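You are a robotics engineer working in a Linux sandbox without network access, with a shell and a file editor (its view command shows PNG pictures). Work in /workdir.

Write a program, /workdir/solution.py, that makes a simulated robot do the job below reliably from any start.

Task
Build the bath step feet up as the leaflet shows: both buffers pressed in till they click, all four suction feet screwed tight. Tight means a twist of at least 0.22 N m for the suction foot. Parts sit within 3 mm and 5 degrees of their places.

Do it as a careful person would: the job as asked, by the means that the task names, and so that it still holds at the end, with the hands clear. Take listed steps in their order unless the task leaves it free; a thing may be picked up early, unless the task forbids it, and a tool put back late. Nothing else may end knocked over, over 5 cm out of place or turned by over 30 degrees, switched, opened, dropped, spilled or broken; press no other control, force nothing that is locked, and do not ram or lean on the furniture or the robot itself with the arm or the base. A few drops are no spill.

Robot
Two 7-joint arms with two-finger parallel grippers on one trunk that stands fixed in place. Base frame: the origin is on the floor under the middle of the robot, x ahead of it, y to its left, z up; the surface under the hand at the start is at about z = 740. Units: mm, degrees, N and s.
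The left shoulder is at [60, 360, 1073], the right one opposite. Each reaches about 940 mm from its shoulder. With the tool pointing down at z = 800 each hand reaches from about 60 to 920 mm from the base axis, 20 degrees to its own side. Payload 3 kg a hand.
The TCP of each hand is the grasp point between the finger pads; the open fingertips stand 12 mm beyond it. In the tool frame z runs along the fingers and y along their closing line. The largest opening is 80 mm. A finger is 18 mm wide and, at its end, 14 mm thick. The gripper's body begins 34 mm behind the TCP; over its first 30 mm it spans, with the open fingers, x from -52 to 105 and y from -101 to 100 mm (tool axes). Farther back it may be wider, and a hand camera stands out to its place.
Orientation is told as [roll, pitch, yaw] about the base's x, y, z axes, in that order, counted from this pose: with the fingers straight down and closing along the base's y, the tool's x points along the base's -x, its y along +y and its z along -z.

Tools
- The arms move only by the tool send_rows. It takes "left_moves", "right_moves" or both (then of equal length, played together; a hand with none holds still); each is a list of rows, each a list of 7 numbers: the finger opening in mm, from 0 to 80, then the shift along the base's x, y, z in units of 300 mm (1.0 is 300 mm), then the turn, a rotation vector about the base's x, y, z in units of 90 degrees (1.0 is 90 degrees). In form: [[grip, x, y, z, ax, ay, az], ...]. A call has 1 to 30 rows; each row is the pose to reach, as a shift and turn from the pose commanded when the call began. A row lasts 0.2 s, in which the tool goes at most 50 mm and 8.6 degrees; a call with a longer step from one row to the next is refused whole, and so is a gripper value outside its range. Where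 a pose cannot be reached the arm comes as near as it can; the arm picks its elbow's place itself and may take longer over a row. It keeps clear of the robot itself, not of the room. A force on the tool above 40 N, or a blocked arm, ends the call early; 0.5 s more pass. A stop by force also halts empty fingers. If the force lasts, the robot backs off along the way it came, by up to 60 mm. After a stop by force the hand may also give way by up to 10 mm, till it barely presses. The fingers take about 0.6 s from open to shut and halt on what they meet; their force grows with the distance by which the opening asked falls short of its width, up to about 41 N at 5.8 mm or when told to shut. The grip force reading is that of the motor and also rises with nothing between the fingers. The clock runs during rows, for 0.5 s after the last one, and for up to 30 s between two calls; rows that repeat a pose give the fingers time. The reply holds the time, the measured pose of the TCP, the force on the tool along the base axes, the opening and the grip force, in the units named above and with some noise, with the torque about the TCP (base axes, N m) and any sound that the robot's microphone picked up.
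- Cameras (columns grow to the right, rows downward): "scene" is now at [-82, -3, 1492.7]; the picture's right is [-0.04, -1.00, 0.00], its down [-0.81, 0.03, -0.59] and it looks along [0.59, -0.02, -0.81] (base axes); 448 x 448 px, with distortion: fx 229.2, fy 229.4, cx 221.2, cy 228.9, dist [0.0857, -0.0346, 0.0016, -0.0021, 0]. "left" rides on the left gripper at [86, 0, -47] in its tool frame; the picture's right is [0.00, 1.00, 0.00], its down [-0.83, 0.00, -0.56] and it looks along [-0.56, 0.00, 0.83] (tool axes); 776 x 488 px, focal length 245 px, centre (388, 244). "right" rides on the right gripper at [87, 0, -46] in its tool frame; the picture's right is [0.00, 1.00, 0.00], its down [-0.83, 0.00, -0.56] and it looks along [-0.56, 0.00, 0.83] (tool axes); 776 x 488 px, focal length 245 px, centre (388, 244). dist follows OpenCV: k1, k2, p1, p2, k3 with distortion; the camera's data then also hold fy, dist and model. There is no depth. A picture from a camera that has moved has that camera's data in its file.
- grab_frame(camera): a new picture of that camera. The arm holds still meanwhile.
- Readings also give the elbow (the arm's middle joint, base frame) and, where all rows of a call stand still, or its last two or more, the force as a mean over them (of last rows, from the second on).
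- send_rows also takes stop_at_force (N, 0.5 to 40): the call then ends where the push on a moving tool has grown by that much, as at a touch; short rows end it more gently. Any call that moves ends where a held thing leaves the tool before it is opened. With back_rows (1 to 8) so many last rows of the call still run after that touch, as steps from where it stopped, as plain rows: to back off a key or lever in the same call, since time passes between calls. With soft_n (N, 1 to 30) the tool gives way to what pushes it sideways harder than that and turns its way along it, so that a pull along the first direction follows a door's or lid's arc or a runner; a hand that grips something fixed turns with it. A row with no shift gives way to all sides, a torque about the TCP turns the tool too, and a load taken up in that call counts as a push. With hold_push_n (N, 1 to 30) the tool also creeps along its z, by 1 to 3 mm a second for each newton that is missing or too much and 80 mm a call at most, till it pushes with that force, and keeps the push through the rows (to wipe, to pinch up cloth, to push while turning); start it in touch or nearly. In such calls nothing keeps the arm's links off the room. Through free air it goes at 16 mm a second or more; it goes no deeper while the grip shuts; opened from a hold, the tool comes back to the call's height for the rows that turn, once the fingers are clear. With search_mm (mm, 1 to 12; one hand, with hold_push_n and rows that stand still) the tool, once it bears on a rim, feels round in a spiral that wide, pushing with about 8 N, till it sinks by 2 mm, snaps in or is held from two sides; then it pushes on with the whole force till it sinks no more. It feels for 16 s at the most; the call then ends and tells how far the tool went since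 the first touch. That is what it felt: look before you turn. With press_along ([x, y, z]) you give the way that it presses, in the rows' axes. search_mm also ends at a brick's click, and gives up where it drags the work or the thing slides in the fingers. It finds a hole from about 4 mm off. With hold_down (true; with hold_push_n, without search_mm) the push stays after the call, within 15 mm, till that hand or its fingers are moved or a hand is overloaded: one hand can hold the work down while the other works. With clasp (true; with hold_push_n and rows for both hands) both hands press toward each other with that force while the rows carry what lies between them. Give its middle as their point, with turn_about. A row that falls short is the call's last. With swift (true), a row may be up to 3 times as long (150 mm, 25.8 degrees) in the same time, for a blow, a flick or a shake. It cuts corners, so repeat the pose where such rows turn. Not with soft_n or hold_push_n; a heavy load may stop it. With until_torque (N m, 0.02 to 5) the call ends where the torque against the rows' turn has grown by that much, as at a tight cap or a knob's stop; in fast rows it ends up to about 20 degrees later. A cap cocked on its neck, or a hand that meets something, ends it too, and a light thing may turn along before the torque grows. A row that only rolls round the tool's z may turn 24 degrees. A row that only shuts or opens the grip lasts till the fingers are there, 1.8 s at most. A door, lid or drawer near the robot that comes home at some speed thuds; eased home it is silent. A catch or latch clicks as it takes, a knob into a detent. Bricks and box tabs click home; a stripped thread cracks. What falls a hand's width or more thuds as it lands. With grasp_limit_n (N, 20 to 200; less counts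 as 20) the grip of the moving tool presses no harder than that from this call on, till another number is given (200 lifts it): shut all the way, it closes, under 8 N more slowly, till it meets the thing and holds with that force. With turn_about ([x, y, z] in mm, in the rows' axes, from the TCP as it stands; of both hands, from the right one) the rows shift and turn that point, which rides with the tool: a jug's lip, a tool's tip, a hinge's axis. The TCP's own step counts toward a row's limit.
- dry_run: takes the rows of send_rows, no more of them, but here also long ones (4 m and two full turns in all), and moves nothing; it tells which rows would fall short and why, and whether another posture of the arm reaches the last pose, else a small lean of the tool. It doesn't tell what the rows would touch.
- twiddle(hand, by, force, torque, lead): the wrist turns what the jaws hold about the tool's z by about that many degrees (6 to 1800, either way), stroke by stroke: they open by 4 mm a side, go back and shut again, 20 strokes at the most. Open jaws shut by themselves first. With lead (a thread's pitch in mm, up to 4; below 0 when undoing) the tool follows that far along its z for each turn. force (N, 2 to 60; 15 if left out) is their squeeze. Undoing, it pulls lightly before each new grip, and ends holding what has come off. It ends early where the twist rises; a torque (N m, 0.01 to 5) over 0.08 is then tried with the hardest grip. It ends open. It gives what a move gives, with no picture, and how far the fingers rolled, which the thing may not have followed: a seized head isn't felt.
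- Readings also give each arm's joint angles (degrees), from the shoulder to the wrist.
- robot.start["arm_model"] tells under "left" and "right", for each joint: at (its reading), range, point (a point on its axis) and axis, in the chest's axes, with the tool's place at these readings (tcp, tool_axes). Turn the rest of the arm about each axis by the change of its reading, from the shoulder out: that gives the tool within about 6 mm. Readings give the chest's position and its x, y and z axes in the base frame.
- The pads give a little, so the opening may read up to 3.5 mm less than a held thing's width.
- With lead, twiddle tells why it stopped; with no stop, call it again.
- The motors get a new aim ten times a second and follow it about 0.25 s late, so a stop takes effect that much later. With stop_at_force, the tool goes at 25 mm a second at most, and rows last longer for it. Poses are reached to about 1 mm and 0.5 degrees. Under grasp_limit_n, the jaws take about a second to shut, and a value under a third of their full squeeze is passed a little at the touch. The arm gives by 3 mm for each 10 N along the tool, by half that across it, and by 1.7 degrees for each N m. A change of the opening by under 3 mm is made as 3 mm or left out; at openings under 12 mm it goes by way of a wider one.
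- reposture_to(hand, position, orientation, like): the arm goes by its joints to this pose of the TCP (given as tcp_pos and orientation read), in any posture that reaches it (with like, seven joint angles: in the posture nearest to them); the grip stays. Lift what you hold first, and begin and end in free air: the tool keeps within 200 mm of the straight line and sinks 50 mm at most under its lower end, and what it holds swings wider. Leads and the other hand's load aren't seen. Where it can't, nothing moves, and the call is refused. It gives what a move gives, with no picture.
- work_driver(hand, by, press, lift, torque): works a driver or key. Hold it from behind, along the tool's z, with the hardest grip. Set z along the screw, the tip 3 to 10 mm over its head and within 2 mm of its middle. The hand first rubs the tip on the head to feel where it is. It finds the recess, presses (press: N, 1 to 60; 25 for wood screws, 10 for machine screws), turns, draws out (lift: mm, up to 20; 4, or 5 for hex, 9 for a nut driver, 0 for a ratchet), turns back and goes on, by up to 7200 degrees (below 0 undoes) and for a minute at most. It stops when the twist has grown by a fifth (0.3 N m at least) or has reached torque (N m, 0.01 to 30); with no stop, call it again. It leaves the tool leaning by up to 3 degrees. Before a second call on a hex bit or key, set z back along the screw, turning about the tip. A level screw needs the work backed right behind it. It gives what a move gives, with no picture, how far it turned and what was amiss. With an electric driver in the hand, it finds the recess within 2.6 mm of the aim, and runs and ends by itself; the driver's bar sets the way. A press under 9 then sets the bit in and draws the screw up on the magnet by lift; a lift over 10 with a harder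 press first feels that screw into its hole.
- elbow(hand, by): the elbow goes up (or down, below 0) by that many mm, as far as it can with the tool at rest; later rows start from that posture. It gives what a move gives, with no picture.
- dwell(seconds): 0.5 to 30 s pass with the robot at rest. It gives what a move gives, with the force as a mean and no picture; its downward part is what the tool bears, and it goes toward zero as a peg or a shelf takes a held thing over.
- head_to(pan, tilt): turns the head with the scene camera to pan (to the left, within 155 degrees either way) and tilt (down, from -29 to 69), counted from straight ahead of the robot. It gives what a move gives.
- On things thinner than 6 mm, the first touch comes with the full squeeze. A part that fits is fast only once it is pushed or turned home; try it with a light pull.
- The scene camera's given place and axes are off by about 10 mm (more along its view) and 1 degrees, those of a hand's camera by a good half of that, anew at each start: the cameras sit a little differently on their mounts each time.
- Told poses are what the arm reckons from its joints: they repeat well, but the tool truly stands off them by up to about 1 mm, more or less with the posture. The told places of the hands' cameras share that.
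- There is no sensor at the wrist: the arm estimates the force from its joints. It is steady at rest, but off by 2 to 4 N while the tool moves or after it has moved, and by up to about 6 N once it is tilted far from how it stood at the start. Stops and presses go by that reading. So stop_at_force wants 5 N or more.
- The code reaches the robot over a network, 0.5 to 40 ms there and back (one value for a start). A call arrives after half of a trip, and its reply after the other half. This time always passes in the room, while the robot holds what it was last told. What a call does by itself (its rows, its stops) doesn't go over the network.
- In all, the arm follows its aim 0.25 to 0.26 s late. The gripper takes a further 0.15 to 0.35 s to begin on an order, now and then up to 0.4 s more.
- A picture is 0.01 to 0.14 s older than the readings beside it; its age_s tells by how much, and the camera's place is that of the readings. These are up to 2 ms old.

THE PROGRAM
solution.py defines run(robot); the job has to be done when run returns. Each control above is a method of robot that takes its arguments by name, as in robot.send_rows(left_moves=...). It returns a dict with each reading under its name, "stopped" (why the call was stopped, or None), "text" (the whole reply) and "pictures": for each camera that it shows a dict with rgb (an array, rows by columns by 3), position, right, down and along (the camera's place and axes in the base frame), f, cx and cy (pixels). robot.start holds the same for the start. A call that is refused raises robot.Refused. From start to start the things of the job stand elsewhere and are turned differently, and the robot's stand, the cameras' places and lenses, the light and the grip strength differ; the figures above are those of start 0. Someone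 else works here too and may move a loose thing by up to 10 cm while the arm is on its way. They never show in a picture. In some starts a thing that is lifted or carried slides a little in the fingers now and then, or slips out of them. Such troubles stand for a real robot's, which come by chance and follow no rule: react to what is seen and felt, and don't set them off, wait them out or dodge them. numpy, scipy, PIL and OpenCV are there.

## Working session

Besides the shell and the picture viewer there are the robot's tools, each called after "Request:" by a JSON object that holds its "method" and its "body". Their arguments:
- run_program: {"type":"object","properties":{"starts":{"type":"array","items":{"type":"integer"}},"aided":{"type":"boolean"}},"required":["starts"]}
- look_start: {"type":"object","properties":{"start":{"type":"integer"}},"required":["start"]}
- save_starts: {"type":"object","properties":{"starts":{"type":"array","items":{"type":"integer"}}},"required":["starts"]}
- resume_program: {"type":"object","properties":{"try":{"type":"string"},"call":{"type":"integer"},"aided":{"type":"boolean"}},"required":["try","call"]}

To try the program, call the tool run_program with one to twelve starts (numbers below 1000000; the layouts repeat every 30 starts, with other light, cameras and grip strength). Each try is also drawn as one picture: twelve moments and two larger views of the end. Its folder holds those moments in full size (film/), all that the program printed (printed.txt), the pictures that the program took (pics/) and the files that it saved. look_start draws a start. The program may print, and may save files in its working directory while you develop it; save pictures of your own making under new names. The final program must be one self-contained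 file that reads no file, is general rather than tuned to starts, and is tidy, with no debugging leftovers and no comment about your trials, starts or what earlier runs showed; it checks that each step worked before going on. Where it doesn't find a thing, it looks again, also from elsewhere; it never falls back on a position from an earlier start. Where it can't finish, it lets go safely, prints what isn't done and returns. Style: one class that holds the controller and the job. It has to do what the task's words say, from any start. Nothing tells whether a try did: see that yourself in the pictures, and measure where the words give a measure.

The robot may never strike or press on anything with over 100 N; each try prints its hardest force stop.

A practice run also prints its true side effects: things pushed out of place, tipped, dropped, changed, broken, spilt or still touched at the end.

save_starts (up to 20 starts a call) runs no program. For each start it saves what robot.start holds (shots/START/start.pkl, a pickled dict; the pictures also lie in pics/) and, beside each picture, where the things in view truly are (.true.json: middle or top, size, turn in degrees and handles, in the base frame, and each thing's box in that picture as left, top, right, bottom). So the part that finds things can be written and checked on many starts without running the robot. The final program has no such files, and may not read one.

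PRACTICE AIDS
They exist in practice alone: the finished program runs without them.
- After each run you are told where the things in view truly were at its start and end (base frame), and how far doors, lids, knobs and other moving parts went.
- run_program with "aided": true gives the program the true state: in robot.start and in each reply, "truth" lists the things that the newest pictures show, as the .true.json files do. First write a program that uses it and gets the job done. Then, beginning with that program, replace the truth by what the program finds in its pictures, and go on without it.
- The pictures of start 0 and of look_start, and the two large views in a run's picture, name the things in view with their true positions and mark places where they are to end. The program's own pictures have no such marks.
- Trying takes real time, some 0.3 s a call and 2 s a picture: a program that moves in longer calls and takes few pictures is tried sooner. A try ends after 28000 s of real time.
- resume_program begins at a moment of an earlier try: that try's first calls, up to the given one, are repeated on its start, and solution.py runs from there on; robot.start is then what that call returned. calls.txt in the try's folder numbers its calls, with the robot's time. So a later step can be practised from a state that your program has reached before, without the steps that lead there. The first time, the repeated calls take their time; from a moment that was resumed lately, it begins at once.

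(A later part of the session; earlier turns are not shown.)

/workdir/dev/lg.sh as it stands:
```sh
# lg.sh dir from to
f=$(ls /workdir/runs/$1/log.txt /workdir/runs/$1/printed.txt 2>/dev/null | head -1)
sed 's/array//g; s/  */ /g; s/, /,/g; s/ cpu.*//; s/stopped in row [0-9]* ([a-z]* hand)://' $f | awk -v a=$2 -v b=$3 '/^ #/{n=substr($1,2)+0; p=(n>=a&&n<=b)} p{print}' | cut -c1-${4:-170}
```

Request:
{"method": "run_program", "body": {"starts": [0,5,9,1,2,3,4,7,10,11,12,14], "aided": true}}

```text
start 0: the program ran to its end; ended at 348 s after 221 calls; force stops 0; side effects: none; picture: runs/020_start0/film.png
truly, at the start (base frame, mm): leg tube middle [480.0, 160.0, 777.0], turned -90.0 degrees; spacer middle [630.0, 160.0, 764.0], turned -90.0 degrees; leg tube middle [480.0, 225.0, 777.0], turned -90.0 degrees; spacer middle [630.0, 225.0, 764.0], turned -90.0 degrees; leg tube middle [550.0, 160.0, 777.0], turned -90.0 degrees; spacer middle [700.0, 160.0, 764.0], turned -90.0 degrees; leg tube middle [550.0, 225.0, 777.0], turned -90.0 degrees; spacer middle [700.0, 225.0, 764.0], turned -90.0 degrees; long brace middle [595.0, 353.0, 766.0], turned 0.0 degrees; cross brace middle [650.0, -377.0, 766.0], turned 0.0 degrees; long brace middle [595.0, 287.0, 766.0], turned 0.0 degrees; cross brace middle [650.0, -443.0, 766.0], turned 0.0 degrees; suction foot middle [480.0, -250.0, 769.0], turned -90.0 degrees; suction foot middle [480.0, -335.0, 769.0], turned -90.0 degrees; suction foot middle [570.0, -250.0, 769.0], turned -90.0 degrees; suction foot middle [480.0, -420.0, 769.0], turned -90.0 degrees
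truly, at the end (base frame, mm): leg tube middle [480.0, 160.0, 777.0], turned -90.0 degrees; spacer middle [630.0, 160.0, 764.0], turned -90.0 degrees; leg tube middle [480.0, 225.0, 777.0], turned -90.0 degrees; spacer middle [630.0, 225.0, 764.0], turned -90.0 degrees; leg tube middle [550.0, 160.0, 777.0], turned -90.0 degrees; spacer middle [700.0, 160.0, 764.0], turned -90.0 degrees; leg tube middle [550.0, 225.0, 777.0], turned -90.0 degrees; spacer middle [700.0, 225.0, 764.0], turned -90.0 degrees; long brace middle [595.0, 353.0, 766.0], turned 0.0 degrees; cross brace middle [650.0, -377.0, 766.0], turned 0.0 degrees; long brace middle [595.0, 287.0, 766.0], turned 0.0 degrees; cross brace middle [650.0, -443.0, 766.0], turned 0.0 degrees; suction foot middle [480.0, -250.0, 769.0], turned -90.0 degrees; suction foot middle [480.0, -335.0, 769.0], turned -90.0 degrees; suction foot middle [570.0, -250.0, 769.0], turned -90.0 degrees; suction foot middle [480.0, -420.0, 769.0], turned -90.0 degrees
long  0 0 0 ok -2.9 16 -27.5
long  1.5 0 0 ok -3.4 20 -28.0
long  0 -1.7 0 ok -3.8 36 -28.2
long  0 0 0.9 ok -2.9 36 -31.6
long  -1.5 2 -0.6 ok -3.6 21 -31.4
cross 0 0 0 ok -2.3 14 -11.4
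cross 1.5 0 0 ok -3.2 28 -11.7
cross 0 -1.7 0 ok -3.0 20 -11.0
cross 0 0 0.9 ok -2.4 20 -10.8
cross -1.5 2 -0.6 ok -3.2 28 -8.9
BUILT 0 clock 347.9

start 5: the program ran to its end; ended at 321 s after 215 calls; force stops 0; side effects: none; picture: runs/020_start5/film.png
truly, at the start (base frame, mm): leg tube middle [480.0, 160.0, 777.0], turned -90.0 degrees; spacer middle [630.0, 160.0, 764.0], turned -90.0 degrees; leg tube middle [480.0, 225.0, 777.0], turned -90.0 degrees; spacer middle [630.0, 225.0, 764.0], turned -90.0 degrees; leg tube middle [550.0, 160.0, 777.0], turned -90.0 degrees; spacer middle [700.0, 160.0, 764.0], turned -90.0 degrees; leg tube middle [550.0, 225.0, 777.0], turned -90.0 degrees; spacer middle [700.0, 225.0, 764.0], turned -90.0 degrees; long brace middle [595.0, 353.0, 766.0], turned 0.0 degrees; cross brace middle [650.0, -377.0, 766.0], turned 0.0 degrees; long brace middle [595.0, 287.0, 766.0], turned 0.0 degrees; cross brace middle [650.0, -443.0, 766.0], turned 0.0 degrees; suction foot middle [480.0, -250.0, 769.0], turned -90.0 degrees; suction foot middle [480.0, -335.0, 769.0], turned -90.0 degrees; suction foot middle [570.0, -250.0, 769.0], turned -90.0 degrees; suction foot middle [480.0, -420.0, 769.0], turned -90.0 degrees
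truly, at the end (base frame, mm): leg tube middle [480.0, 160.0, 777.0], turned -90.0 degrees; spacer middle [630.0, 160.0, 764.0], turned -90.0 degrees; leg tube middle [480.0, 225.0, 777.0], turned -90.0 degrees; spacer middle [630.0, 225.0, 764.0], turned -90.0 degrees; leg tube middle [550.0, 160.0, 777.0], turned -90.0 degrees; spacer middle [700.0, 160.0, 764.0], turned -90.0 degrees; leg tube middle [550.0, 225.0, 777.0], turned -90.0 degrees; spacer middle [700.0, 225.0, 764.0], turned -90.0 degrees; long brace middle [595.0, 353.0, 766.0], turned 0.0 degrees; cross brace middle [649.0, -375.0, 766.0], turned 0.0 degrees; long brace middle [595.0, 289.0, 766.0], turned 0.0 degrees; cross brace middle [650.0, -443.0, 766.0], turned 0.0 degrees; suction foot middle [480.0, -250.0, 769.0], turned -90.0 degrees; suction foot middle [480.0, -335.0, 769.0], turned -90.0 degrees; suction foot middle [570.0, -250.0, 769.0], turned -90.0 degrees; suction foot middle [480.0, -420.0, 769.0], turned -90.0 degrees
long  0 0 0 ok -3.2 15 -27.4
long  1.5 0 0 ok -3.6 34 -24.6
long  0 -1.7 0 ok -2.9 27 -24.3
long  0 0 0.9 ok -2.3 27 -21.8
long  -1.5 2 -0.6 ok -3.7 20 -21.2
cross 0 0 0 ok -2.8 13 -11.7
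cross 1.5 0 0 ok -3.9 19 -11.4
cross 0 -1.7 0 ok -2.3 20 -10.9
cross 0 0 0.9 ok -3.4 12 -11.0
cross -1.5 2 -0.6 ok -2.2 27 -10.4
BUILT 0 clock 321.1

start 9: the program ran to its end; ended at 345 s after 221 calls; force stops 0; side effects: none; picture: runs/020_start9/film.png
truly, at the start (base frame, mm): leg tube middle [480.0, 160.0, 777.0], turned -90.0 degrees; spacer middle [630.0, 160.0, 764.0], turned -90.0 degrees; leg tube middle [480.0, 225.0, 777.0], turned -90.0 degrees; spacer middle [630.0, 225.0, 764.0], turned -90.0 degrees; leg tube middle [550.0, 160.0, 777.0], turned -90.0 degrees; spacer middle [700.0, 160.0, 764.0], turned -90.0 degrees; leg tube middle [550.0, 225.0, 777.0], turned -90.0 degrees; spacer middle [700.0, 225.0, 764.0], turned -90.0 degrees; long brace middle [595.0, 353.0, 766.0], turned 0.0 degrees; cross brace middle [650.0, -377.0, 766.0], turned 0.0 degrees; long brace middle [595.0, 287.0, 766.0], turned 0.0 degrees; cross brace middle [650.0, -443.0, 766.0], turned 0.0 degrees; suction foot middle [480.0, -250.0, 769.0], turned -90.0 degrees; suction foot middle [480.0, -335.0, 769.0], turned -90.0 degrees; suction foot middle [570.0, -250.0, 769.0], turned -90.0 degrees; suction foot middle [480.0, -420.0, 769.0], turned -90.0 degrees
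truly, at the end (base frame, mm): leg tube middle [480.0, 160.0, 777.0], turned -90.0 degrees; spacer middle [630.0, 160.0, 764.0], turned -90.0 degrees; leg tube middle [480.0, 225.0, 777.0], turned -90.0 degrees; spacer middle [630.0, 225.0, 764.0], turned -90.0 degrees; leg tube middle [550.0, 160.0, 777.0], turned -90.0 degrees; spacer middle [700.0, 160.0, 764.0], turned -90.0 degrees; leg tube middle [550.0, 225.0, 777.0], turned -90.0 degrees; spacer middle [700.0, 225.0, 764.0], turned -90.0 degrees; long brace middle [595.0, 353.0, 766.0], turned 0.0 degrees; cross brace middle [649.0, -375.0, 766.0], turned 0.0 degrees; long brace middle [594.0, 289.0, 766.0], turned 0.0 degrees; cross brace middle [650.0, -443.0, 766.0], turned 0.0 degrees; suction foot middle [480.0, -250.0, 769.0], turned -90.0 degrees; suction foot middle [480.0, -335.0, 769.0], turned -90.0 degrees; suction foot middle [570.0, -250.0, 769.0], turned -90.0 degrees; suction foot middle [480.0, -420.0, 769.0], turned -90.0 degrees
long  0 0 0 ok -3.7 23 -28.1
long  1.5 0 0 ok -3.3 28 -28.2
long  0 -1.7 0 ok -2.5 20 -28.4
long  0 0 0.9 ok -2.6 21 -28.4
long  -1.5 2 -0.6 ok -2.7 28 -29.2
cross 0 0 0 ok -2.6 21 -11.0
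cross 1.5 0 0 ok -3.0 20 -10.4
cross 0 -1.7 0 ok -3.3 20 -10.6
cross 0 0 0.9 ok -3.6 20 -10.6
cross -1.5 2 -0.6 ok -2.4 35 -7.0
BUILT 0 clock 344.8

start 1: the program ran to its end; ended at 76 s after 46 calls; force stops 0; side effects: none; picture: runs/020_start1/film.png
truly, at the start (base frame, mm): leg tube middle [480.0, 160.0, 777.0], turned -90.0 degrees; spacer middle [630.0, 160.0, 764.0], turned -90.0 degrees; leg tube middle [480.0, 225.0, 777.0], turned -90.0 degrees; spacer middle [630.0, 225.0, 764.0], turned -90.0 degrees; leg tube middle [550.0, 160.0, 777.0], turned -90.0 degrees; spacer middle [700.0, 160.0, 764.0], turned -90.0 degrees; leg tube middle [550.0, 225.0, 777.0], turned -90.0 degrees; spacer middle [700.0, 225.0, 764.0], turned -90.0 degrees; long brace middle [595.0, 353.0, 766.0], turned 0.0 degrees; cross brace middle [650.0, -377.0, 766.0], turned 0.0 degrees; long brace middle [595.0, 287.0, 766.0], turned 0.0 degrees; cross brace middle [650.0, -443.0, 766.0], turned 0.0 degrees; suction foot middle [480.0, -250.0, 769.0], turned -90.0 degrees; suction foot middle [480.0, -335.0, 769.0], turned -90.0 degrees; suction foot middle [570.0, -250.0, 769.0], turned -90.0 degrees; suction foot middle [480.0, -420.0, 769.0], turned -90.0 degrees
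truly, at the end (base frame, mm): leg tube middle [480.0, 160.0, 777.0], turned -90.0 degrees; spacer middle [630.0, 160.0, 764.0], turned -90.0 degrees; leg tube middle [481.0, 228.0, 766.0], turned -44.0 degrees; spacer middle [630.0, 225.0, 764.0], turned -90.0 degrees; leg tube middle [550.0, 159.0, 777.0], turned -90.0 degrees; spacer middle [731.0, 76.0, 764.0], turned -56.0 degrees; leg tube middle [550.0, 225.0, 777.0], turned -90.0 degrees; spacer middle [687.0, 234.0, 764.0], turned -90.0 degrees; long brace middle [595.0, 353.0, 766.0], turned 0.0 degrees; cross brace middle [650.0, -377.0, 766.0], turned 0.0 degrees; long brace middle [595.0, 287.0, 766.0], turned 0.0 degrees; cross brace middle [650.0, -443.0, 766.0], turned 0.0 degrees; suction foot middle [480.0, -250.0, 769.0], turned -90.0 degrees; suction foot middle [480.0, -335.0, 769.0], turned -90.0 degrees; suction foot middle [570.0, -250.0, 769.0], turned -90.0 degrees; suction foot middle [480.0, -420.0, 769.0], turned -90.0 degrees
drop the spacer is no longer where it was
Traceback (most recent call last):
  File "solution.py", line 1129, in run
    try: job(spy.b)
         ~~~^^^^^^^
  File "solution.py", line 1204, in job
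    else: drops(b, (TUBE, SPACER) if k % 2 else (BUFFER, FOOT))
          ~~~~~^^^^^^^^^^^^^^^^^^^^^^^^^^^^^^^^^^^^^^^^^^^^^^^^
  File "solution.py", line 1184, in drops
    for vp in VIEWPOINTS[::-1]: b.survey(arm, *vp)
                                ~~~~~~~~^^^^^^^^^^
  File "solution.py", line 1108, in wrapped
    try: r = inner(self, *a, **k)
             ~~~~~^^^^^^^^^^^^^^^
  File "solution.py", line 739, in survey
    self.travel(arm, np.array([x + dx, y + arm.side * dy, mat + 235, 0, 0, 0]), opening=80)
    ~~~~~~~~~~~^^^^^^^^^^^^^^^^^^^^^^^^^^^^^^^^^^^^^^^^^^^^^^^^^^^^^^^^^^^^^^^^^^^^^^^^^^^^
  File "solution.py", line 617, in travel
    self.fly(arm, target, opening)
    ~~~~~~~~^^^^^^^^^^^^^^^^^^^^^^
  File "solution.py", line 627, in fly
    self.go(arm, *over, target, opening=opening, rest=1)
    ~~~~~~~^^^^^^^^^^^^^^^^^^^^^^^^^^^^^^^^^^^^^^^^^^^^^
  File "solution.py", line 609, in go
    raise RuntimeError(f"the {arm.name} hand did not get to where it was sent")
RuntimeError: the left hand did not get to where it was sent

BUILT 0 clock 75.6

start 2: the program ran to its end; ended at 221 s after 113 calls; force stops 1, the hardest at 62 N; side effects: none; picture: runs/020_start2/film.png
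truly, at the start (base frame, mm): leg tube middle [480.0, 160.0, 777.0], turned -90.0 degrees; spacer middle [630.0, 160.0, 764.0], turned -90.0 degrees; leg tube middle [480.0, 225.0, 777.0], turned -90.0 degrees; spacer middle [630.0, 225.0, 764.0], turned -90.0 degrees; leg tube middle [550.0, 160.0, 777.0], turned -90.0 degrees; spacer middle [700.0, 160.0, 764.0], turned -90.0 degrees; leg tube middle [550.0, 225.0, 777.0], turned -90.0 degrees; spacer middle [700.0, 225.0, 764.0], turned -90.0 degrees; long brace middle [595.0, 353.0, 766.0], turned 0.0 degrees; cross brace middle [650.0, -377.0, 766.0], turned 0.0 degrees; long brace middle [595.0, 287.0, 766.0], turned 0.0 degrees; cross brace middle [650.0, -443.0, 766.0], turned 0.0 degrees; suction foot middle [480.0, -250.0, 769.0], turned -90.0 degrees; suction foot middle [480.0, -335.0, 769.0], turned -90.0 degrees; suction foot middle [570.0, -250.0, 769.0], turned -90.0 degrees; suction foot middle [480.0, -420.0, 769.0], turned -90.0 degrees
truly, at the end (base frame, mm): leg tube middle [480.0, 160.0, 777.0], turned -90.0 degrees; spacer middle [630.0, 160.0, 764.0], turned -90.0 degrees; leg tube middle [480.0, 225.0, 777.0], turned -90.0 degrees; spacer middle [630.0, 225.0, 764.0], turned -90.0 degrees; leg tube middle [550.0, 160.0, 777.0], turned -90.0 degrees; spacer middle [700.0, 160.0, 764.0], turned -90.0 degrees; leg tube middle [550.0, 225.0, 777.0], turned -90.0 degrees; spacer middle [700.0, 225.0, 764.0], turned -90.0 degrees; long brace middle [595.0, 353.0, 766.0], turned 0.0 degrees; cross brace middle [650.0, -377.0, 766.0], turned 0.0 degrees; long brace middle [595.0, 287.0, 766.0], turned 0.0 degrees; cross brace middle [650.0, -443.0, 766.0], turned 0.0 degrees; suction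 foot middle [480.0, -250.0, 769.0], turned -90.0 degrees; suction foot middle [480.0, -335.0, 769.0], turned -90.0 degrees; suction foot middle [458.0, -496.0, 759.0], turned -64.0 degrees; suction foot middle [481.0, -421.0, 769.0], turned -90.0 degrees
drop the right hand did not get to where it was sent
dropped [('suctio', [574.0, -261.0, 772.0], 74)]
toppled suction foot0 [ 567. -250.  777.    0.    0.  121.] -> [ 480. -447.  808.    0.   -0.  -90.]
toppled suction foot1 [ 470. -472.  778.   -0.  -25.   75.] -> [ 549. -287.  780.    0.   50.  -30.]
toppled suction foot0 [ 536. -277.  777.    0.    0.  -25.] -> [ 445. -496.  775.   -0.   -0.   30.]
toppled suction foot0 the toppled suction foot is no longer where it was
toppled suction foot0 the toppled suction foot is no longer where it was
toppled suction foot0 the toppled suction foot is no longer where it was
left [('suctio', [458.0, -496.0, 759.0], 75)]
BUILT 0 clock 220.9

start 3: the program ran to its end; ended at 236 s after 125 calls; force stops 0; side effects: none; picture: runs/020_start3/film.png
truly, at the start (base frame, mm): leg tube middle [480.0, 160.0, 777.0], turned -90.0 degrees; spacer middle [630.0, 160.0, 764.0], turned -90.0 degrees; leg tube middle [480.0, 225.0, 777.0], turned -90.0 degrees; spacer middle [630.0, 225.0, 764.0], turned -90.0 degrees; leg tube middle [550.0, 160.0, 777.0], turned -90.0 degrees; spacer middle [700.0, 160.0, 764.0], turned -90.0 degrees; leg tube middle [550.0, 225.0, 777.0], turned -90.0 degrees; spacer middle [700.0, 225.0, 764.0], turned -90.0 degrees; long brace middle [595.0, 353.0, 766.0], turned 0.0 degrees; cross brace middle [650.0, -377.0, 766.0], turned 0.0 degrees; long brace middle [595.0, 287.0, 766.0], turned 0.0 degrees; cross brace middle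 [650.0, -443.0, 766.0], turned 0.0 degrees; suction foot middle [480.0, -250.0, 769.0], turned -90.0 degrees; suction foot middle [480.0, -335.0, 769.0], turned -90.0 degrees; suction foot middle [570.0, -250.0, 769.0], turned -90.0 degrees; suction foot middle [480.0, -420.0, 769.0], turned -90.0 degrees
truly, at the end (base frame, mm): leg tube middle [480.0, 160.0, 777.0], turned -90.0 degrees; spacer middle [633.0, 159.0, 764.0], turned -90.0 degrees; leg tube middle [506.0, 210.0, 777.0], turned -90.0 degrees; spacer middle [649.0, 223.0, 766.0], turned -61.0 degrees; leg tube middle [551.0, 160.0, 777.0], turned -90.0 degrees; spacer middle [700.0, 160.0, 764.0], turned -90.0 degrees; leg tube middle [550.0, 225.0, 777.0], turned -90.0 degrees; spacer middle [700.0, 225.0, 764.0], turned -90.0 degrees; long brace middle [595.0, 353.0, 766.0], turned 0.0 degrees; cross brace middle [650.0, -377.0, 766.0], turned 0.0 degrees; long brace middle [595.0, 287.0, 766.0], turned 0.0 degrees; cross brace middle [650.0, -443.0, 766.0], turned 0.0 degrees; suction foot middle [480.0, -250.0, 769.0], turned -90.0 degrees; suction foot middle [480.0, -335.0, 769.0], turned -90.0 degrees; suction foot middle [570.0, -250.0, 769.0], turned -90.0 degrees; suction foot middle [480.0, -420.0, 769.0], turned -90.0 degrees
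drop the leg tube is no longer where it was
dropped [('spacer', [632.0, 228.0, 766.0], 90)]
toppled spacer0 [ 629.  225.  770.    0.    0. -134.] -> [656. 226. 769.  -0.  -0.  30.]
toppled spacer0 [647. 222. 770.   0.   0.  30.] -> [ 653.  224.  772.   -0.   -0. -150.]
toppled spacer0 [654. 226. 770.   0.   0.  30.] -> [653. 225. 770.   0.   0.  30.]
toppled spacer0 [652. 225. 770.   0.   0.  30.] -> [653. 225. 770.  -0.   0.  30.]
toppled spacer0 [ 644.  220.  770.    0.    0. -148.] -> [652. 225. 769.   0.   0.  30.]
toppled spacer0 [ 645.  219.  770.    0.    0. -147.] -> [652. 225. 770.  -0.   0.  30.]
left [('spacer', [649.0, 223.0, 766.0], 90)]
BUILT 0 clock 236.4

start 4: the program ran to its end; ended at 87 s after 52 calls; force stops 0; side effects: none; picture: runs/020_start4/film.png
truly, at the start (base frame, mm): leg tube middle [480.0, 160.0, 777.0], turned -90.0 degrees; spacer middle [630.0, 160.0, 764.0], turned -90.0 degrees; leg tube middle [480.0, 225.0, 777.0], turned -90.0 degrees; spacer middle [630.0, 225.0, 764.0], turned -90.0 degrees; leg tube middle [550.0, 160.0, 777.0], turned -90.0 degrees; spacer middle [700.0, 160.0, 764.0], turned -90.0 degrees; leg tube middle [550.0, 225.0, 777.0], turned -90.0 degrees; spacer middle [700.0, 225.0, 764.0], turned -90.0 degrees; long brace middle [595.0, 353.0, 766.0], turned 0.0 degrees; cross brace middle [650.0, -377.0, 766.0], turned 0.0 degrees; long brace middle [595.0, 287.0, 766.0], turned 0.0 degrees; cross brace middle [650.0, -443.0, 766.0], turned 0.0 degrees; suction foot middle [480.0, -250.0, 769.0], turned -90.0 degrees; suction foot middle [480.0, -335.0, 769.0], turned -90.0 degrees; suction foot middle [570.0, -250.0, 769.0], turned -90.0 degrees; suction foot middle [480.0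, -420.0, 769.0], turned -90.0 degrees
truly, at the end (base frame, mm): leg tube middle [480.0, 160.0, 777.0], turned -90.0 degrees; spacer middle [630.0, 160.0, 764.0], turned -90.0 degrees; leg tube middle [480.0, 225.0, 777.0], turned -90.0 degrees; spacer middle [630.0, 225.0, 764.0], turned -90.0 degrees; leg tube middle [550.0, 160.0, 777.0], turned -90.0 degrees; spacer middle [700.0, 160.0, 764.0], turned -90.0 degrees; leg tube middle [550.0, 225.0, 777.0], turned -90.0 degrees; spacer middle [700.0, 225.0, 764.0], turned -90.0 degrees; long brace middle [595.0, 353.0, 766.0], turned 0.0 degrees; cross brace middle [650.0, -377.0, 766.0], turned 0.0 degrees; long brace middle [595.0, 287.0, 766.0], turned 0.0 degrees; cross brace middle [650.0, -443.0, 766.0], turned 0.0 degrees; suction foot middle [480.0, -250.0, 769.0], turned -90.0 degrees; suction foot middle [480.0, -335.0, 769.0], turned -90.0 degrees; suction foot middle [570.0, -250.0, 769.0], turned -90.0 degrees; suction foot middle [530.0, -318.0, 970.0], turned -135.0 degrees
drop something is in the way of the fingers at the suction foot
dropped []
left []
BUILT 0 clock 85.2

start 7: the program ran to its end; ended at 144 s after 89 calls; force stops 1, the hardest at 40 N; side effects: none; picture: runs/020_start7/film.png
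truly, at the start (base frame, mm): leg tube middle [480.0, 160.0, 777.0], turned -90.0 degrees; spacer middle [630.0, 160.0, 764.0], turned -90.0 degrees; leg tube middle [480.0, 225.0, 777.0], turned -90.0 degrees; spacer middle [630.0, 225.0, 764.0], turned -90.0 degrees; leg tube middle [550.0, 160.0, 777.0], turned -90.0 degrees; spacer middle [700.0, 160.0, 764.0], turned -90.0 degrees; leg tube middle [550.0, 225.0, 777.0], turned -90.0 degrees; spacer middle [700.0, 225.0, 764.0], turned -90.0 degrees; long brace middle [595.0, 353.0, 766.0], turned 0.0 degrees; cross brace middle [650.0, -377.0, 766.0], turned 0.0 degrees; long brace middle [595.0, 287.0, 766.0], turned 0.0 degrees; cross brace middle [650.0, -443.0, 766.0], turned 0.0 degrees; suction foot middle [480.0, -250.0, 769.0], turned -90.0 degrees; suction foot middle [480.0, -335.0, 769.0], turned -90.0 degrees; suction foot middle [570.0, -250.0, 769.0], turned -90.0 degrees; suction foot middle [480.0, -420.0, 769.0], turned -90.0 degrees
truly, at the end (base frame, mm): leg tube middle [480.0, 160.0, 777.0], turned -90.0 degrees; spacer middle [632.0, 160.0, 764.0], turned -89.0 degrees; leg tube middle [507.0, 182.0, 766.0], turned 65.0 degrees; spacer middle [451.0, 207.0, 766.0], turned -120.0 degrees; leg tube middle [603.0, 158.0, 766.0], turned -8.0 degrees; spacer middle [700.0, 160.0, 764.0], turned -90.0 degrees; leg tube middle [553.0, 224.0, 777.0], turned -75.0 degrees; spacer middle [700.0, 225.0, 764.0], turned -90.0 degrees; long brace middle [595.0, 353.0, 766.0], turned 0.0 degrees; cross brace middle [650.0, -377.0, 766.0], turned 0.0 degrees; long brace middle [595.0, 287.0, 766.0], turned 0.0 degrees; cross brace middle [650.0, -443.0, 766.0], turned 0.0 degrees; suction foot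 middle [480.0, -250.0, 769.0], turned -90.0 degrees; suction foot middle [480.0, -335.0, 769.0], turned -90.0 degrees; suction foot middle [570.0, -250.0, 769.0], turned -90.0 degrees; suction foot middle [480.0, -420.0, 769.0], turned -90.0 degrees
drop something is in the way of the fingers at the spacer
dropped [('leg tu', [505.0, 179.0, 766.0], 90), ('spacer', [630.0, 230.0, 766.0], 90), ('leg tu', [603.0, 158.0, 766.0], 90)]
toppled leg tube0 the left hand did not get to where it was sent
toppled leg tube0 the toppled leg tube is no longer where it was
toppled spacer0 [632. 237. 770.   0.   0.  61.] -> [455. 201. 770.   0.  -0. -30.]
toppled leg tube0 the left hand did not get to where it was sent
Traceback (most recent call last):
  File "solution.py", line 1129, in run
    try: job(spy.b)
         ~~~^^^^^^^
  File "solution.py", line 1204, in job
    else: drops(b, (TUBE, SPACER) if k % 2 else (BUFFER, FOOT))
          ~~~~~^^^^^^^^^^^^^^^^^^^^^^^^^^^^^^^^^^^^^^^^^^^^^^^^
  File "solution.py", line 1199, in drops
    b.survey(arm, *VIEWPOINTS[0]); log('now', state())
    ~~~~~~~~^^^^^^^^^^^^^^^^^^^^^
  File "solution.py", line 1108, in wrapped
    try: r = inner(self, *a, **k)
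             ~~~~~^^^^^^^^^^^^^^^
  File "solution.py", line 739, in survey
    self.travel(arm, np.array([x + dx, y + arm.side * dy, mat + 235, 0, 0, 0]), opening=80)
    ~~~~~~~~~~~^^^^^^^^^^^^^^^^^^^^^^^^^^^^^^^^^^^^^^^^^^^^^^^^^^^^^^^^^^^^^^^^^^^^^^^^^^^^
  File "solution.py", line 617, in travel
    self.fly(arm, target, opening)
    ~~~~~~~~^^^^^^^^^^^^^^^^^^^^^^
  File "solution.py", line 627, in fly
    self.go(arm, *over, target, opening=opening, rest=1)
    ~~~~~~~^^^^^^^^^^^^^^^^^^^^^^^^^^^^^^^^^^^^^^^^^^^^^
  File "solution.py", line 609, in go
    raise RuntimeError(f"the {arm.name} hand did not get to where it was sent")
RuntimeError: the left hand did not get to where it was sent

BUILT 0 clock 144.2

start 10: the program ran to its end; ended at 257 s after 125 calls; force stops 1, the hardest at 56 N; side effects: none; picture: runs/020_start10/film.png
truly, at the start (base frame, mm): leg tube middle [480.0, 160.0, 777.0], turned -90.0 degrees; spacer middle [630.0, 160.0, 764.0], turned -90.0 degrees; leg tube middle [480.0, 225.0, 777.0], turned -90.0 degrees; spacer middle [630.0, 225.0, 764.0], turned -90.0 degrees; leg tube middle [550.0, 160.0, 777.0], turned -90.0 degrees; spacer middle [700.0, 160.0, 764.0], turned -90.0 degrees; leg tube middle [550.0, 225.0, 777.0], turned -90.0 degrees; spacer middle [700.0, 225.0, 764.0], turned -90.0 degrees; long brace middle [595.0, 353.0, 766.0], turned 0.0 degrees; cross brace middle [650.0, -377.0, 766.0], turned 0.0 degrees; long brace middle [595.0, 287.0, 766.0], turned 0.0 degrees; cross brace middle [650.0, -443.0, 766.0], turned 0.0 degrees; suction foot middle [480.0, -250.0, 769.0], turned -90.0 degrees; suction foot middle [480.0, -335.0, 769.0], turned -90.0 degrees; suction foot middle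 [570.0, -250.0, 769.0], turned -90.0 degrees; suction foot middle [480.0, -420.0, 769.0], turned -90.0 degrees
truly, at the end (base frame, mm): leg tube middle [480.0, 160.0, 777.0], turned -90.0 degrees; spacer middle [630.0, 160.0, 764.0], turned -90.0 degrees; leg tube middle [480.0, 225.0, 777.0], turned -90.0 degrees; spacer middle [630.0, 225.0, 764.0], turned -90.0 degrees; leg tube middle [550.0, 160.0, 777.0], turned -90.0 degrees; spacer middle [700.0, 160.0, 764.0], turned -90.0 degrees; leg tube middle [550.0, 225.0, 777.0], turned -90.0 degrees; spacer middle [700.0, 225.0, 764.0], turned -90.0 degrees; long brace middle [595.0, 353.0, 766.0], turned 0.0 degrees; cross brace middle [650.0, -377.0, 766.0], turned 0.0 degrees; long brace middle [595.0, 287.0, 766.0], turned 0.0 degrees; cross brace middle [650.0, -443.0, 766.0], turned 0.0 degrees; suction foot middle [480.0, -250.0, 769.0], turned -90.0 degrees; suction foot middle [473.0, -330.0, 769.0], turned -92.0 degrees; suction foot middle [467.0, -432.0, 769.0], turned 58.0 degrees; suction foot middle [569.0, -574.0, 760.0], turned 173.0 degrees
drop the right hand did not get to where it was sent
dropped [('suctio', [578.0, -260.0, 772.0], 74), ('suctio', [463.0, -391.0, 772.0], 74)]
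toppled suction foot0 [ 570. -247.  777.    0.    0.  120.] -> [ 480. -445.  776.    1.    0.  -90.]
toppled suction foot0 something is in the way of the fingers at the toppled suction foot
toppled suction foot0 the toppled suction foot slipped out of the fingers
toppled suction foot0 [ 465. -373.  777.    0.  -25.  -67.] -> [ 508. -457.  814.   -0.   50.  -30.]
toppled suction foot0 [ 520. -466.  777.    0.    0.  -29.] -> [ 504. -454.  800.    0.    0.  -30.]
toppled suction foot1 [ 501. -461.  779.    0.  -25.  135.] -> [ 507. -484.  780.    0.   50.  -30.]
left [('suctio', [569.0, -574.0, 760.0], 74)]
BUILT 0 clock 256.6

start 11: the program ran to its end; ended at 208 s after 122 calls; force stops 1, the hardest at 88 N; side effects: none; picture: runs/020_start11/film.png
truly, at the start (base frame, mm): leg tube middle [480.0, 160.0, 777.0], turned -90.0 degrees; spacer middle [630.0, 160.0, 764.0], turned -90.0 degrees; leg tube middle [480.0, 225.0, 777.0], turned -90.0 degrees; spacer middle [630.0, 225.0, 764.0], turned -90.0 degrees; leg tube middle [550.0, 160.0, 777.0], turned -90.0 degrees; spacer middle [700.0, 160.0, 764.0], turned -90.0 degrees; leg tube middle [550.0, 225.0, 777.0], turned -90.0 degrees; spacer middle [700.0, 225.0, 764.0], turned -90.0 degrees; long brace middle [595.0, 353.0, 766.0], turned 0.0 degrees; cross brace middle [650.0, -377.0, 766.0], turned 0.0 degrees; long brace middle [595.0, 287.0, 766.0], turned 0.0 degrees; cross brace middle [650.0, -443.0, 766.0], turned 0.0 degrees; suction foot middle [480.0, -250.0, 769.0], turned -90.0 degrees; suction foot middle [480.0, -335.0, 769.0], turned -90.0 degrees; suction foot middle [570.0, -250.0, 769.0], turned -90.0 degrees; suction foot middle [480.0, -420.0, 769.0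], turned -90.0 degrees
truly, at the end (base frame, mm): leg tube middle [480.0, 160.0, 777.0], turned -90.0 degrees; spacer middle [551.0, 252.0, 764.0], turned -45.0 degrees; leg tube middle [480.0, 225.0, 777.0], turned -90.0 degrees; spacer middle [630.0, 225.0, 764.0], turned -90.0 degrees; leg tube middle [553.0, 159.0, 777.0], turned -90.0 degrees; spacer middle [700.0, 160.0, 764.0], turned -90.0 degrees; leg tube middle [650.0, 253.0, 766.0], turned 71.0 degrees; spacer middle [704.0, 227.0, 764.0], turned -92.0 degrees; long brace middle [595.0, 353.0, 766.0], turned 0.0 degrees; cross brace middle [650.0, -377.0, 766.0], turned 0.0 degrees; long brace middle [595.0, 288.0, 766.0], turned 0.0 degrees; cross brace middle [650.0, -443.0, 766.0], turned 0.0 degrees; suction foot middle [480.0, -250.0, 769.0], turned -90.0 degrees; suction foot middle [480.0, -335.0, 769.0], turned -90.0 degrees; suction foot middle [570.0, -250.0, 769.0], turned -90.0 degrees; suction foot middle [480.0, -420.0, 769.0], turned -90.0 degrees
drop the left hand did not get to where it was sent
dropped [('spacer', [638.0, 158.0, 766.0], 90), ('leg tu', [552.0, 228.0, 766.0], 90)]
toppled leg tube0 [564. 240. 770.   0.   0.  46.] -> [675. 224. 793.   1.   0.  -0.]
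toppled spacer0 [634. 163. 770.   0.   0. -46.] -> [663. 133. 772.  -0.  -0.  30.]
toppled leg tube0 something is in the way of the fingers at the toppled leg tube
toppled spacer0 [668. 128. 770.   0.   0.  29.] -> [638. 158. 770.  -0.   0. -30.]
toppled leg tube0 something is in the way of the fingers at the toppled leg tube
toppled spacer0 [642. 166. 770.   0. -25. -29.] -> [550. 251. 774.  -0.  50.  90.]
left [('spacer', [551.0, 252.0, 764.0], 180), ('leg tu', [650.0, 253.0, 766.0], 90)]
BUILT 0 clock 207.5

start 12: the program ran to its end; ended at 128 s after 77 calls; force stops 1, the hardest at 40 N; side effects: none; picture: runs/020_start12/film.png
truly, at the start (base frame, mm): leg tube middle [480.0, 160.0, 777.0], turned -90.0 degrees; spacer middle [630.0, 160.0, 764.0], turned -90.0 degrees; leg tube middle [480.0, 225.0, 777.0], turned -90.0 degrees; spacer middle [630.0, 225.0, 764.0], turned -90.0 degrees; leg tube middle [550.0, 160.0, 777.0], turned -90.0 degrees; spacer middle [700.0, 160.0, 764.0], turned -90.0 degrees; leg tube middle [550.0, 225.0, 777.0], turned -90.0 degrees; spacer middle [700.0, 225.0, 764.0], turned -90.0 degrees; long brace middle [595.0, 353.0, 766.0], turned 0.0 degrees; cross brace middle [650.0, -377.0, 766.0], turned 0.0 degrees; long brace middle [595.0, 287.0, 766.0], turned 0.0 degrees; cross brace middle [650.0, -443.0, 766.0], turned 0.0 degrees; suction foot middle [480.0, -250.0, 769.0], turned -90.0 degrees; suction foot middle [480.0, -335.0, 769.0], turned -90.0 degrees; suction foot middle [570.0, -250.0, 769.0], turned -90.0 degrees; suction foot middle [480.0, -420.0, 769.0], turned -90.0 degrees
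truly, at the end (base frame, mm): leg tube middle [480.0, 160.0, 777.0], turned -90.0 degrees; spacer middle [630.0, 160.0, 764.0], turned -90.0 degrees; leg tube middle [480.0, 225.0, 777.0], turned -90.0 degrees; spacer middle [630.0, 225.0, 764.0], turned -90.0 degrees; leg tube middle [550.0, 160.0, 777.0], turned -90.0 degrees; spacer middle [700.0, 160.0, 764.0], turned -90.0 degrees; leg tube middle [550.0, 225.0, 777.0], turned -90.0 degrees; spacer middle [700.0, 225.0, 764.0], turned -90.0 degrees; long brace middle [595.0, 353.0, 766.0], turned 0.0 degrees; cross brace middle [650.0, -377.0, 766.0], turned 0.0 degrees; long brace middle [595.0, 287.0, 766.0], turned 0.0 degrees; cross brace middle [650.0, -443.0, 766.0], turned 0.0 degrees; suction foot middle [480.0, -250.0, 769.0], turned -90.0 degrees; suction foot middle [480.0, -335.0, 769.0], turned -90.0 degrees; suction foot middle [604.0, -257.0, 772.0], turned -99.0 degrees; suction foot middle [493.0, -433.0, 769.0], turned -89.0 degrees
drop the right hand did not get to where it was sent
dropped [('suctio', [604.0, -257.0, 772.0], 74)]
toppled suction foot0 the right hand did not get to where it was sent
toppled buffer0 the toppled buffer is no longer where it was
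toppled suction foot0 the right hand did not get to where it was sent
Traceback (most recent call last):
  File "solution.py", line 1129, in run
    try: job(spy.b)
         ~~~^^^^^^^
  File "solution.py", line 1204, in job
    else: drops(b, (TUBE, SPACER) if k % 2 else (BUFFER, FOOT))
          ~~~~~^^^^^^^^^^^^^^^^^^^^^^^^^^^^^^^^^^^^^^^^^^^^^^^^
  File "solution.py", line 1199, in drops
    b.survey(arm, *VIEWPOINTS[0]); log('now', state())
    ~~~~~~~~^^^^^^^^^^^^^^^^^^^^^
  File "solution.py", line 1108, in wrapped
    try: r = inner(self, *a, **k)
             ~~~~~^^^^^^^^^^^^^^^
  File "solution.py", line 739, in survey
    self.travel(arm, np.array([x + dx, y + arm.side * dy, mat + 235, 0, 0, 0]), opening=80)
    ~~~~~~~~~~~^^^^^^^^^^^^^^^^^^^^^^^^^^^^^^^^^^^^^^^^^^^^^^^^^^^^^^^^^^^^^^^^^^^^^^^^^^^^
  File "solution.py", line 617, in travel
    self.fly(arm, target, opening)
    ~~~~~~~~^^^^^^^^^^^^^^^^^^^^^^
  File "solution.py", line 627, in fly
    self.go(arm, *over, target, opening=opening, rest=1)
    ~~~~~~~^^^^^^^^^^^^^^^^^^^^^^^^^^^^^^^^^^^^^^^^^^^^^
  File "solution.py", line 609, in go
    raise RuntimeError(f"the {arm.name} hand did not get to where it was sent")
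RuntimeError: the right hand did not get to where it was sent

BUILT 0 clock 127.5

start 14: the program ran to its end; ended at 204 s after 108 calls; force stops 1, the hardest at 60 N; side effects: none; picture: runs/020_start14/film.png
truly, at the start (base frame, mm): leg tube middle [480.0, 160.0, 777.0], turned -90.0 degrees; spacer middle [630.0, 160.0, 764.0], turned -90.0 degrees; leg tube middle [480.0, 225.0, 777.0], turned -90.0 degrees; spacer middle [630.0, 225.0, 764.0], turned -90.0 degrees; leg tube middle [550.0, 160.0, 777.0], turned -90.0 degrees; spacer middle [700.0, 160.0, 764.0], turned -90.0 degrees; leg tube middle [550.0, 225.0, 777.0], turned -90.0 degrees; spacer middle [700.0, 225.0, 764.0], turned -90.0 degrees; long brace middle [595.0, 353.0, 766.0], turned 0.0 degrees; cross brace middle [650.0, -377.0, 766.0], turned 0.0 degrees; long brace middle [595.0, 287.0, 766.0], turned 0.0 degrees; cross brace middle [650.0, -443.0, 766.0], turned 0.0 degrees; suction foot middle [480.0, -250.0, 769.0], turned -90.0 degrees; suction foot middle [480.0, -335.0, 769.0], turned -90.0 degrees; suction foot middle [570.0, -250.0, 769.0], turned -90.0 degrees; suction foot middle [480.0, -420.0, 769.0], turned -90.0 degrees
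truly, at the end (base frame, mm): leg tube middle [480.0, 160.0, 777.0], turned -90.0 degrees; spacer middle [630.0, 160.0, 764.0], turned -90.0 degrees; leg tube middle [480.0, 225.0, 777.0], turned -90.0 degrees; spacer middle [630.0, 225.0, 764.0], turned -90.0 degrees; leg tube middle [550.0, 160.0, 777.0], turned -90.0 degrees; spacer middle [700.0, 160.0, 764.0], turned -90.0 degrees; leg tube middle [550.0, 225.0, 777.0], turned -90.0 degrees; spacer middle [700.0, 225.0, 764.0], turned -90.0 degrees; long brace middle [595.0, 353.0, 766.0], turned 0.0 degrees; cross brace middle [650.0, -377.0, 766.0], turned 0.0 degrees; long brace middle [595.0, 287.0, 766.0], turned 0.0 degrees; cross brace middle [650.0, -443.0, 766.0], turned 0.0 degrees; suction foot middle [480.0, -250.0, 769.0], turned -90.0 degrees; suction foot middle [480.0, -335.0, 769.0], turned -90.0 degrees; suction foot middle [646.0, -498.0, 760.0], turned 170.0 degrees; suction foot middle [477.0, -416.0, 769.0], turned -90.0 degrees
drop the right hand did not get to where it was sent
dropped [('suctio', [578.0, -260.0, 772.0], 74)]
toppled suction foot0 [ 570. -247.  777.    0.    0.  121.] -> [ 480. -447.  806.    0.    0.  -90.]
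toppled suction foot1 [ 486. -457.  778.   -0.  -25.  105.] -> [ 511. -482.  780.    0.   50.  -30.]
toppled suction foot0 the toppled suction foot is no longer where it was
toppled suction foot0 the toppled suction foot is no longer where it was
toppled suction foot0 the toppled suction foot is no longer where it was
toppled suction foot0 the toppled suction foot is no longer where it was
left [('suctio', [646.0, -498.0, 760.0], 74)]
BUILT 0 clock 204.0
```

```bash
cd /workdir/dev; for k in 1 2 7 10 11 12 14; do echo "== $k"; grep -h "the force on\|blocked\|fell short\|falls short\|could not\|short" ../runs/020_start$k/log.txt | sed 's/  */ /g; s/ T\[[^]]*\]//' | cut -c1-330 | head -3; done; sh lg.sh 020_start1 43 47 200
```

```text
== 1
 #43 t71.3 drops<job l [699.4 225.5 837.6] [-0.1 41.2 -30.3] F[0.0 0.6 1.3] o27.1 left hand out of reach, approached as far as the arm can: row 6 (row 6: the arm is stretched; short by 1.0 mm and 5.0 degrees)
 #46 t75.6 travel<survey l [691.7 213.6 940.7] [0.1 38.2 -28.6] F[1.9 0.7 0.8] o79.9 left hand out of reach, approached as far as the arm can: row 1 (row 1: joint 4 at its end (1 is at the shoulder); short by 18.0 mm and 4.0 degrees)
== 2
 #45 t73.1 drops<job r [571.6 -250.8 860.8] [-10.2 66.3 110.5] F[0.3 1.0 2.5] o47.2 stopped in row 9 (right hand): the force on the tool passed its limit at 62 N (the readings are from after the stop)
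== 7
 #59 t96.5 take<drops l [488.4 187.8 817.2] [0.2 -24.8 -25.3] F[0.2 0.7 0.7] o46.1 stopped in row 1 (left hand): the force on the tool passed its limit at 40 N (the readings are from after the stop)
== 10
 #45 t74.7 drops<job r [572.2 -249.8 863.0] [-9.6 67.6 111.5] F[-3.3 -2.9 1.2] o47.8 stopped in row 9 (right hand): the force on the tool passed its limit at 56 N (the readings are from after the stop)
== 11
 #46 t75.9 drops<job l [635.4 161.9 847.4] [-3.0 55.0 -48.0] F[-7.5 5.6 6.0] o26.6 left hand out of reach, approached as far as the arm can: row 8 (row 8: the arm is stretched; short by 1.0 mm and 3.0 degrees) stopped in row 9 (left hand): the force on the tool passed its limit at 88 N (the readings are from after the stop)
== 12
 #59 t97.9 take<drops r [617.5 -262.2 824.5] [0.6 -0.1 -10.3] F[-0.6 -0.4 0.2] o68.1 stopped in row 1 (right hand): the force on the tool passed its limit at 40 N (the readings are from after the stop)
== 14
 #45 t72.9 drops<job r [572.0 -249.7 862.7] [-9.3 67.4 112.1] F[1.9 -2.6 2.7] o47.4 stopped in row 9 (right hand): the force on the tool passed its limit at 60 N (the readings are from after the stop)
 #43 t71.3 drops<job l [699.4 225.5 837.6] [-0.1 41.2 -30.3] F[0.0 0.6 1.3] T[0.0 -0.03 0.06] o27.1 left hand out of reach,approached as far as the arm can: row 6 (row 6: the arm is stretched; short b
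 #44 t72.9 drops<job l [699.8 225.4 837.8] [-0.1 41.1 -30.3] F[1.6 0.9 0.8] T[-0.07 0.16 0.04] o70.0
 #45 t74.1 rise<drops l [699.1 225.9 937.5] [-0.1 41.1 -30.3] F[0.9 1.1 -0.2] T[-0.06 0.17 0.06] o70.0
 #46 t75.6 travel<survey l [691.7 213.6 940.7] [0.1 38.2 -28.6] F[1.9 0.7 0.8] T[-0.06 0.15 0.03] o79.9 left hand out of reach,approached as far as the arm can: row 1 (row 1: joint 4 at its end (1 is 
* survey FAILED []
Traceback (most recent call last):
 File "solution.py",line 1129,in run
 try: job(spy.b)
 ~~~^^^^^^^
 File "solution.py",line 1204,in job
 else: drops(b,(TUBE,SPACER) if k % 2 else (BUFFER,FOOT))
 ~~~~~^^^^^^^^^^^^^^^^^^^^^^^^^^^^^^^^^^^^^^^^^^^^^^^^
 File "solution.py",line 1184,in drops
 for vp in VIEWPOINTS[::-1]: b.survey(arm,*vp)
 ~~~~~~~~^^^^^^^^^^
 File "solution.py",line 1108,in wrapped
 try: r = inner(self,*a,**k)
 ~~~~~^^^^^^^^^^^^^^^
 File "solution.py",line 739,in survey
 self.travel(arm,np.([x + dx,y + arm.side * dy,mat + 235,0,0,0]),opening=80)
 ~~~~~~~~~~~^^^^^^^^^^^^^^^^^^^^^^^^^^^^^^^^^^^^^^^^^^^^^^^^^^^^^^^^^^^^^^^^^^^^^^^^^^^^
 File "solution.py",line 617,in travel
 self.fly(arm,target,opening)
 ~~~~~~~~^^^^^^^^^^^^^^^^^^^^^^
 File "solution.py",line 627,in fly
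 self.go(arm,*over,target,opening=opening,rest=1)
 ~~~~~~~^^^^^^^^^^^^^^^^^^^^^^^^^^^^^^^^^^^^^^^^^^^^^
 File "solution.py",line 609,in go
 raise RuntimeError(f"the {arm.name} hand did not get to where it was sent")
RuntimeError: the left hand did not get to where it was sent

BUILT 0 clock 75.6
```

```bash
cd /workdir/dev && sh lg.sh 020_start7 56 66 250 | grep -v "^\* survey"; echo; sh lg.sh 020_start7 86 92 250 | head -8; echo; sh lg.sh 020_start12 57 62 250 | grep -v "^\* survey"; sh lg.sh 020_start12 74 79 250 | head -6
```

```text
 #56 PIC 18 drops<job
 #57 t95.6 travel<take l [488.7 187.5 819.7] [0.1 -25.0 -25.2] F[1.1 1.0 2.0] T[-0.15 0.3 -0.18] o46.1
 #58 PIC 19 take<drops
 #59 t96.5 take<drops l [488.4 187.8 817.2] [0.2 -24.8 -25.3] F[0.2 0.7 0.7] T[-0.16 0.06 -0.09] o46.1  the force on the tool passed its limit at 40 N (the readings are from after the stop)
* take FAILED [0.53 0.29]
toppled leg tube0 the left hand did not get to where it was sent
 #60 t97.7 let_go<drops l [488.4 187.8 817.2] [0.2 -24.8 -25.2] F[0.1 0.4 0.5] T[-0.18 0.03 -0.12] o61.9
 #61 t99.0 rise<let_go l [489.0 187.2 942.2] [0.1 -24.8 -25.2] F[0.8 0.2 1.0] T[-0.13 0.27 -0.26] o61.9
 #62 t100.7 travel<survey l [529.9 247.0 987.1] [-0.2 0.0 0.1] F[0.1 -1.1 0.3] T[-0.12 -0.18 -0.08] o79.9
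 #63 PIC 20 survey<drops
now [('leg tu',[505.0,179.0,766.0],90),('spacer',[630.0,230.0,766.0],90),('leg tu',[603.0,158.0,766.0],90)]
 #64 PIC 21 drops<job
 #65 t105.3 travel<take l [594.1 144.3 819.6] [0.1 -0.2 59.9] F[-0.4 -0.8 1.3] T[-0.07 -0.08 -0.09] o46.1
 #66 PIC 22 take<drops
* take FAILED [0.25 0.22]
toppled leg tube0 the toppled leg tube is no longer where it was

 #86 t138.1 take<drops l [489.4 187.1 816.1] [-1.6 -25.4 -24.0] F[3.9 0.0 35.9] T[-0.9 0.84 -0.1] o45.7
* take FAILED [0.46 0.32]
toppled leg tube0 the left hand did not get to where it was sent
 #87 t140.3 let_go<drops l [488.8 187.8 818.1] [-1.9 -25.4 -23.9] F[0.6 1.6 4.5] T[-0.35 0.24 -0.22] o61.6
 #88 t142.5 rise<let_go l [488.7 187.1 931.8] [-0.1 -24.9 -24.7] F[1.6 -0.3 1.7] T[-0.11 0.33 -0.13] o61.7
 #89 t144.2 travel<survey l [528.7 246.7 976.8] [1.3 0.5 -0.8] F[0.9 -1.2 -0.1] T[0.04 -0.14 -0.12] o79.7
* survey FAILED []
Traceback (most recent call last):

 #57 t97.1 travel<take r [617.2 -262.0 826.3] [0.3 -0.1 -10.3] F[-0.9 -2.5 1.0] T[0.24 0.03 -0.15] o68.1
 #58 PIC 20 take<drops
 #59 t97.9 take<drops r [617.5 -262.2 824.5] [0.6 -0.1 -10.3] F[-0.6 -0.4 0.2] T[0.07 -0.02 -0.15] o68.1  the force on the tool passed its limit at 40 N (the readings are from after the stop)
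* take FAILED [0.39 0.25]
toppled suction foot0 the right hand did not get to where it was sent
 #60 t99.0 let_go<drops r [617.7 -261.9 825.6] [0.5 -0.1 -10.3] F[-0.2 -0.5 -0.4] T[0.15 -0.02 -0.15] o79.9
 #61 t100.9 rise<let_go r [617.5 -261.2 943.0] [0.5 -0.1 -10.3] F[-0.9 -0.5 0.1] T[0.01 -0.08 -0.27] o79.9
 #62 t102.2 travel<survey r [529.8 -334.9 988.0] [-0.1 -0.2 0.0] F[0.2 -0.2 -0.7] T[-0.07 0.01 0.01] o79.9
 #74 t124.0 take<drops r [621.3 -260.6 820.3] [3.0 -0.6 -10.1] F[-2.8 -6.8 17.3] T[1.84 -0.31 0.09] o68.1
* take FAILED [0.37 0.27]
toppled suction foot0 the right hand did not get to where it was sent
 #75 t124.9 let_go<drops r [621.2 -260.8 820.2] [3.0 -0.7 -10.2] F[-2.3 -6.2 18.6] T[1.91 -0.29 0.01] o79.9
 #76 t126.0 rise<let_go r [618.8 -259.5 934.4] [-0.4 -0.2 -10.3] F[0.0 -2.1 -2.0] T[0.32 0.13 -0.09] o79.9
 #77 t127.5 travel<survey r [527.3 -334.3 979.3] [-3.3 0.2 -0.3] F[1.9 1.1 -0.5] T[-0.06 0.23 -0.05] o79.9
```

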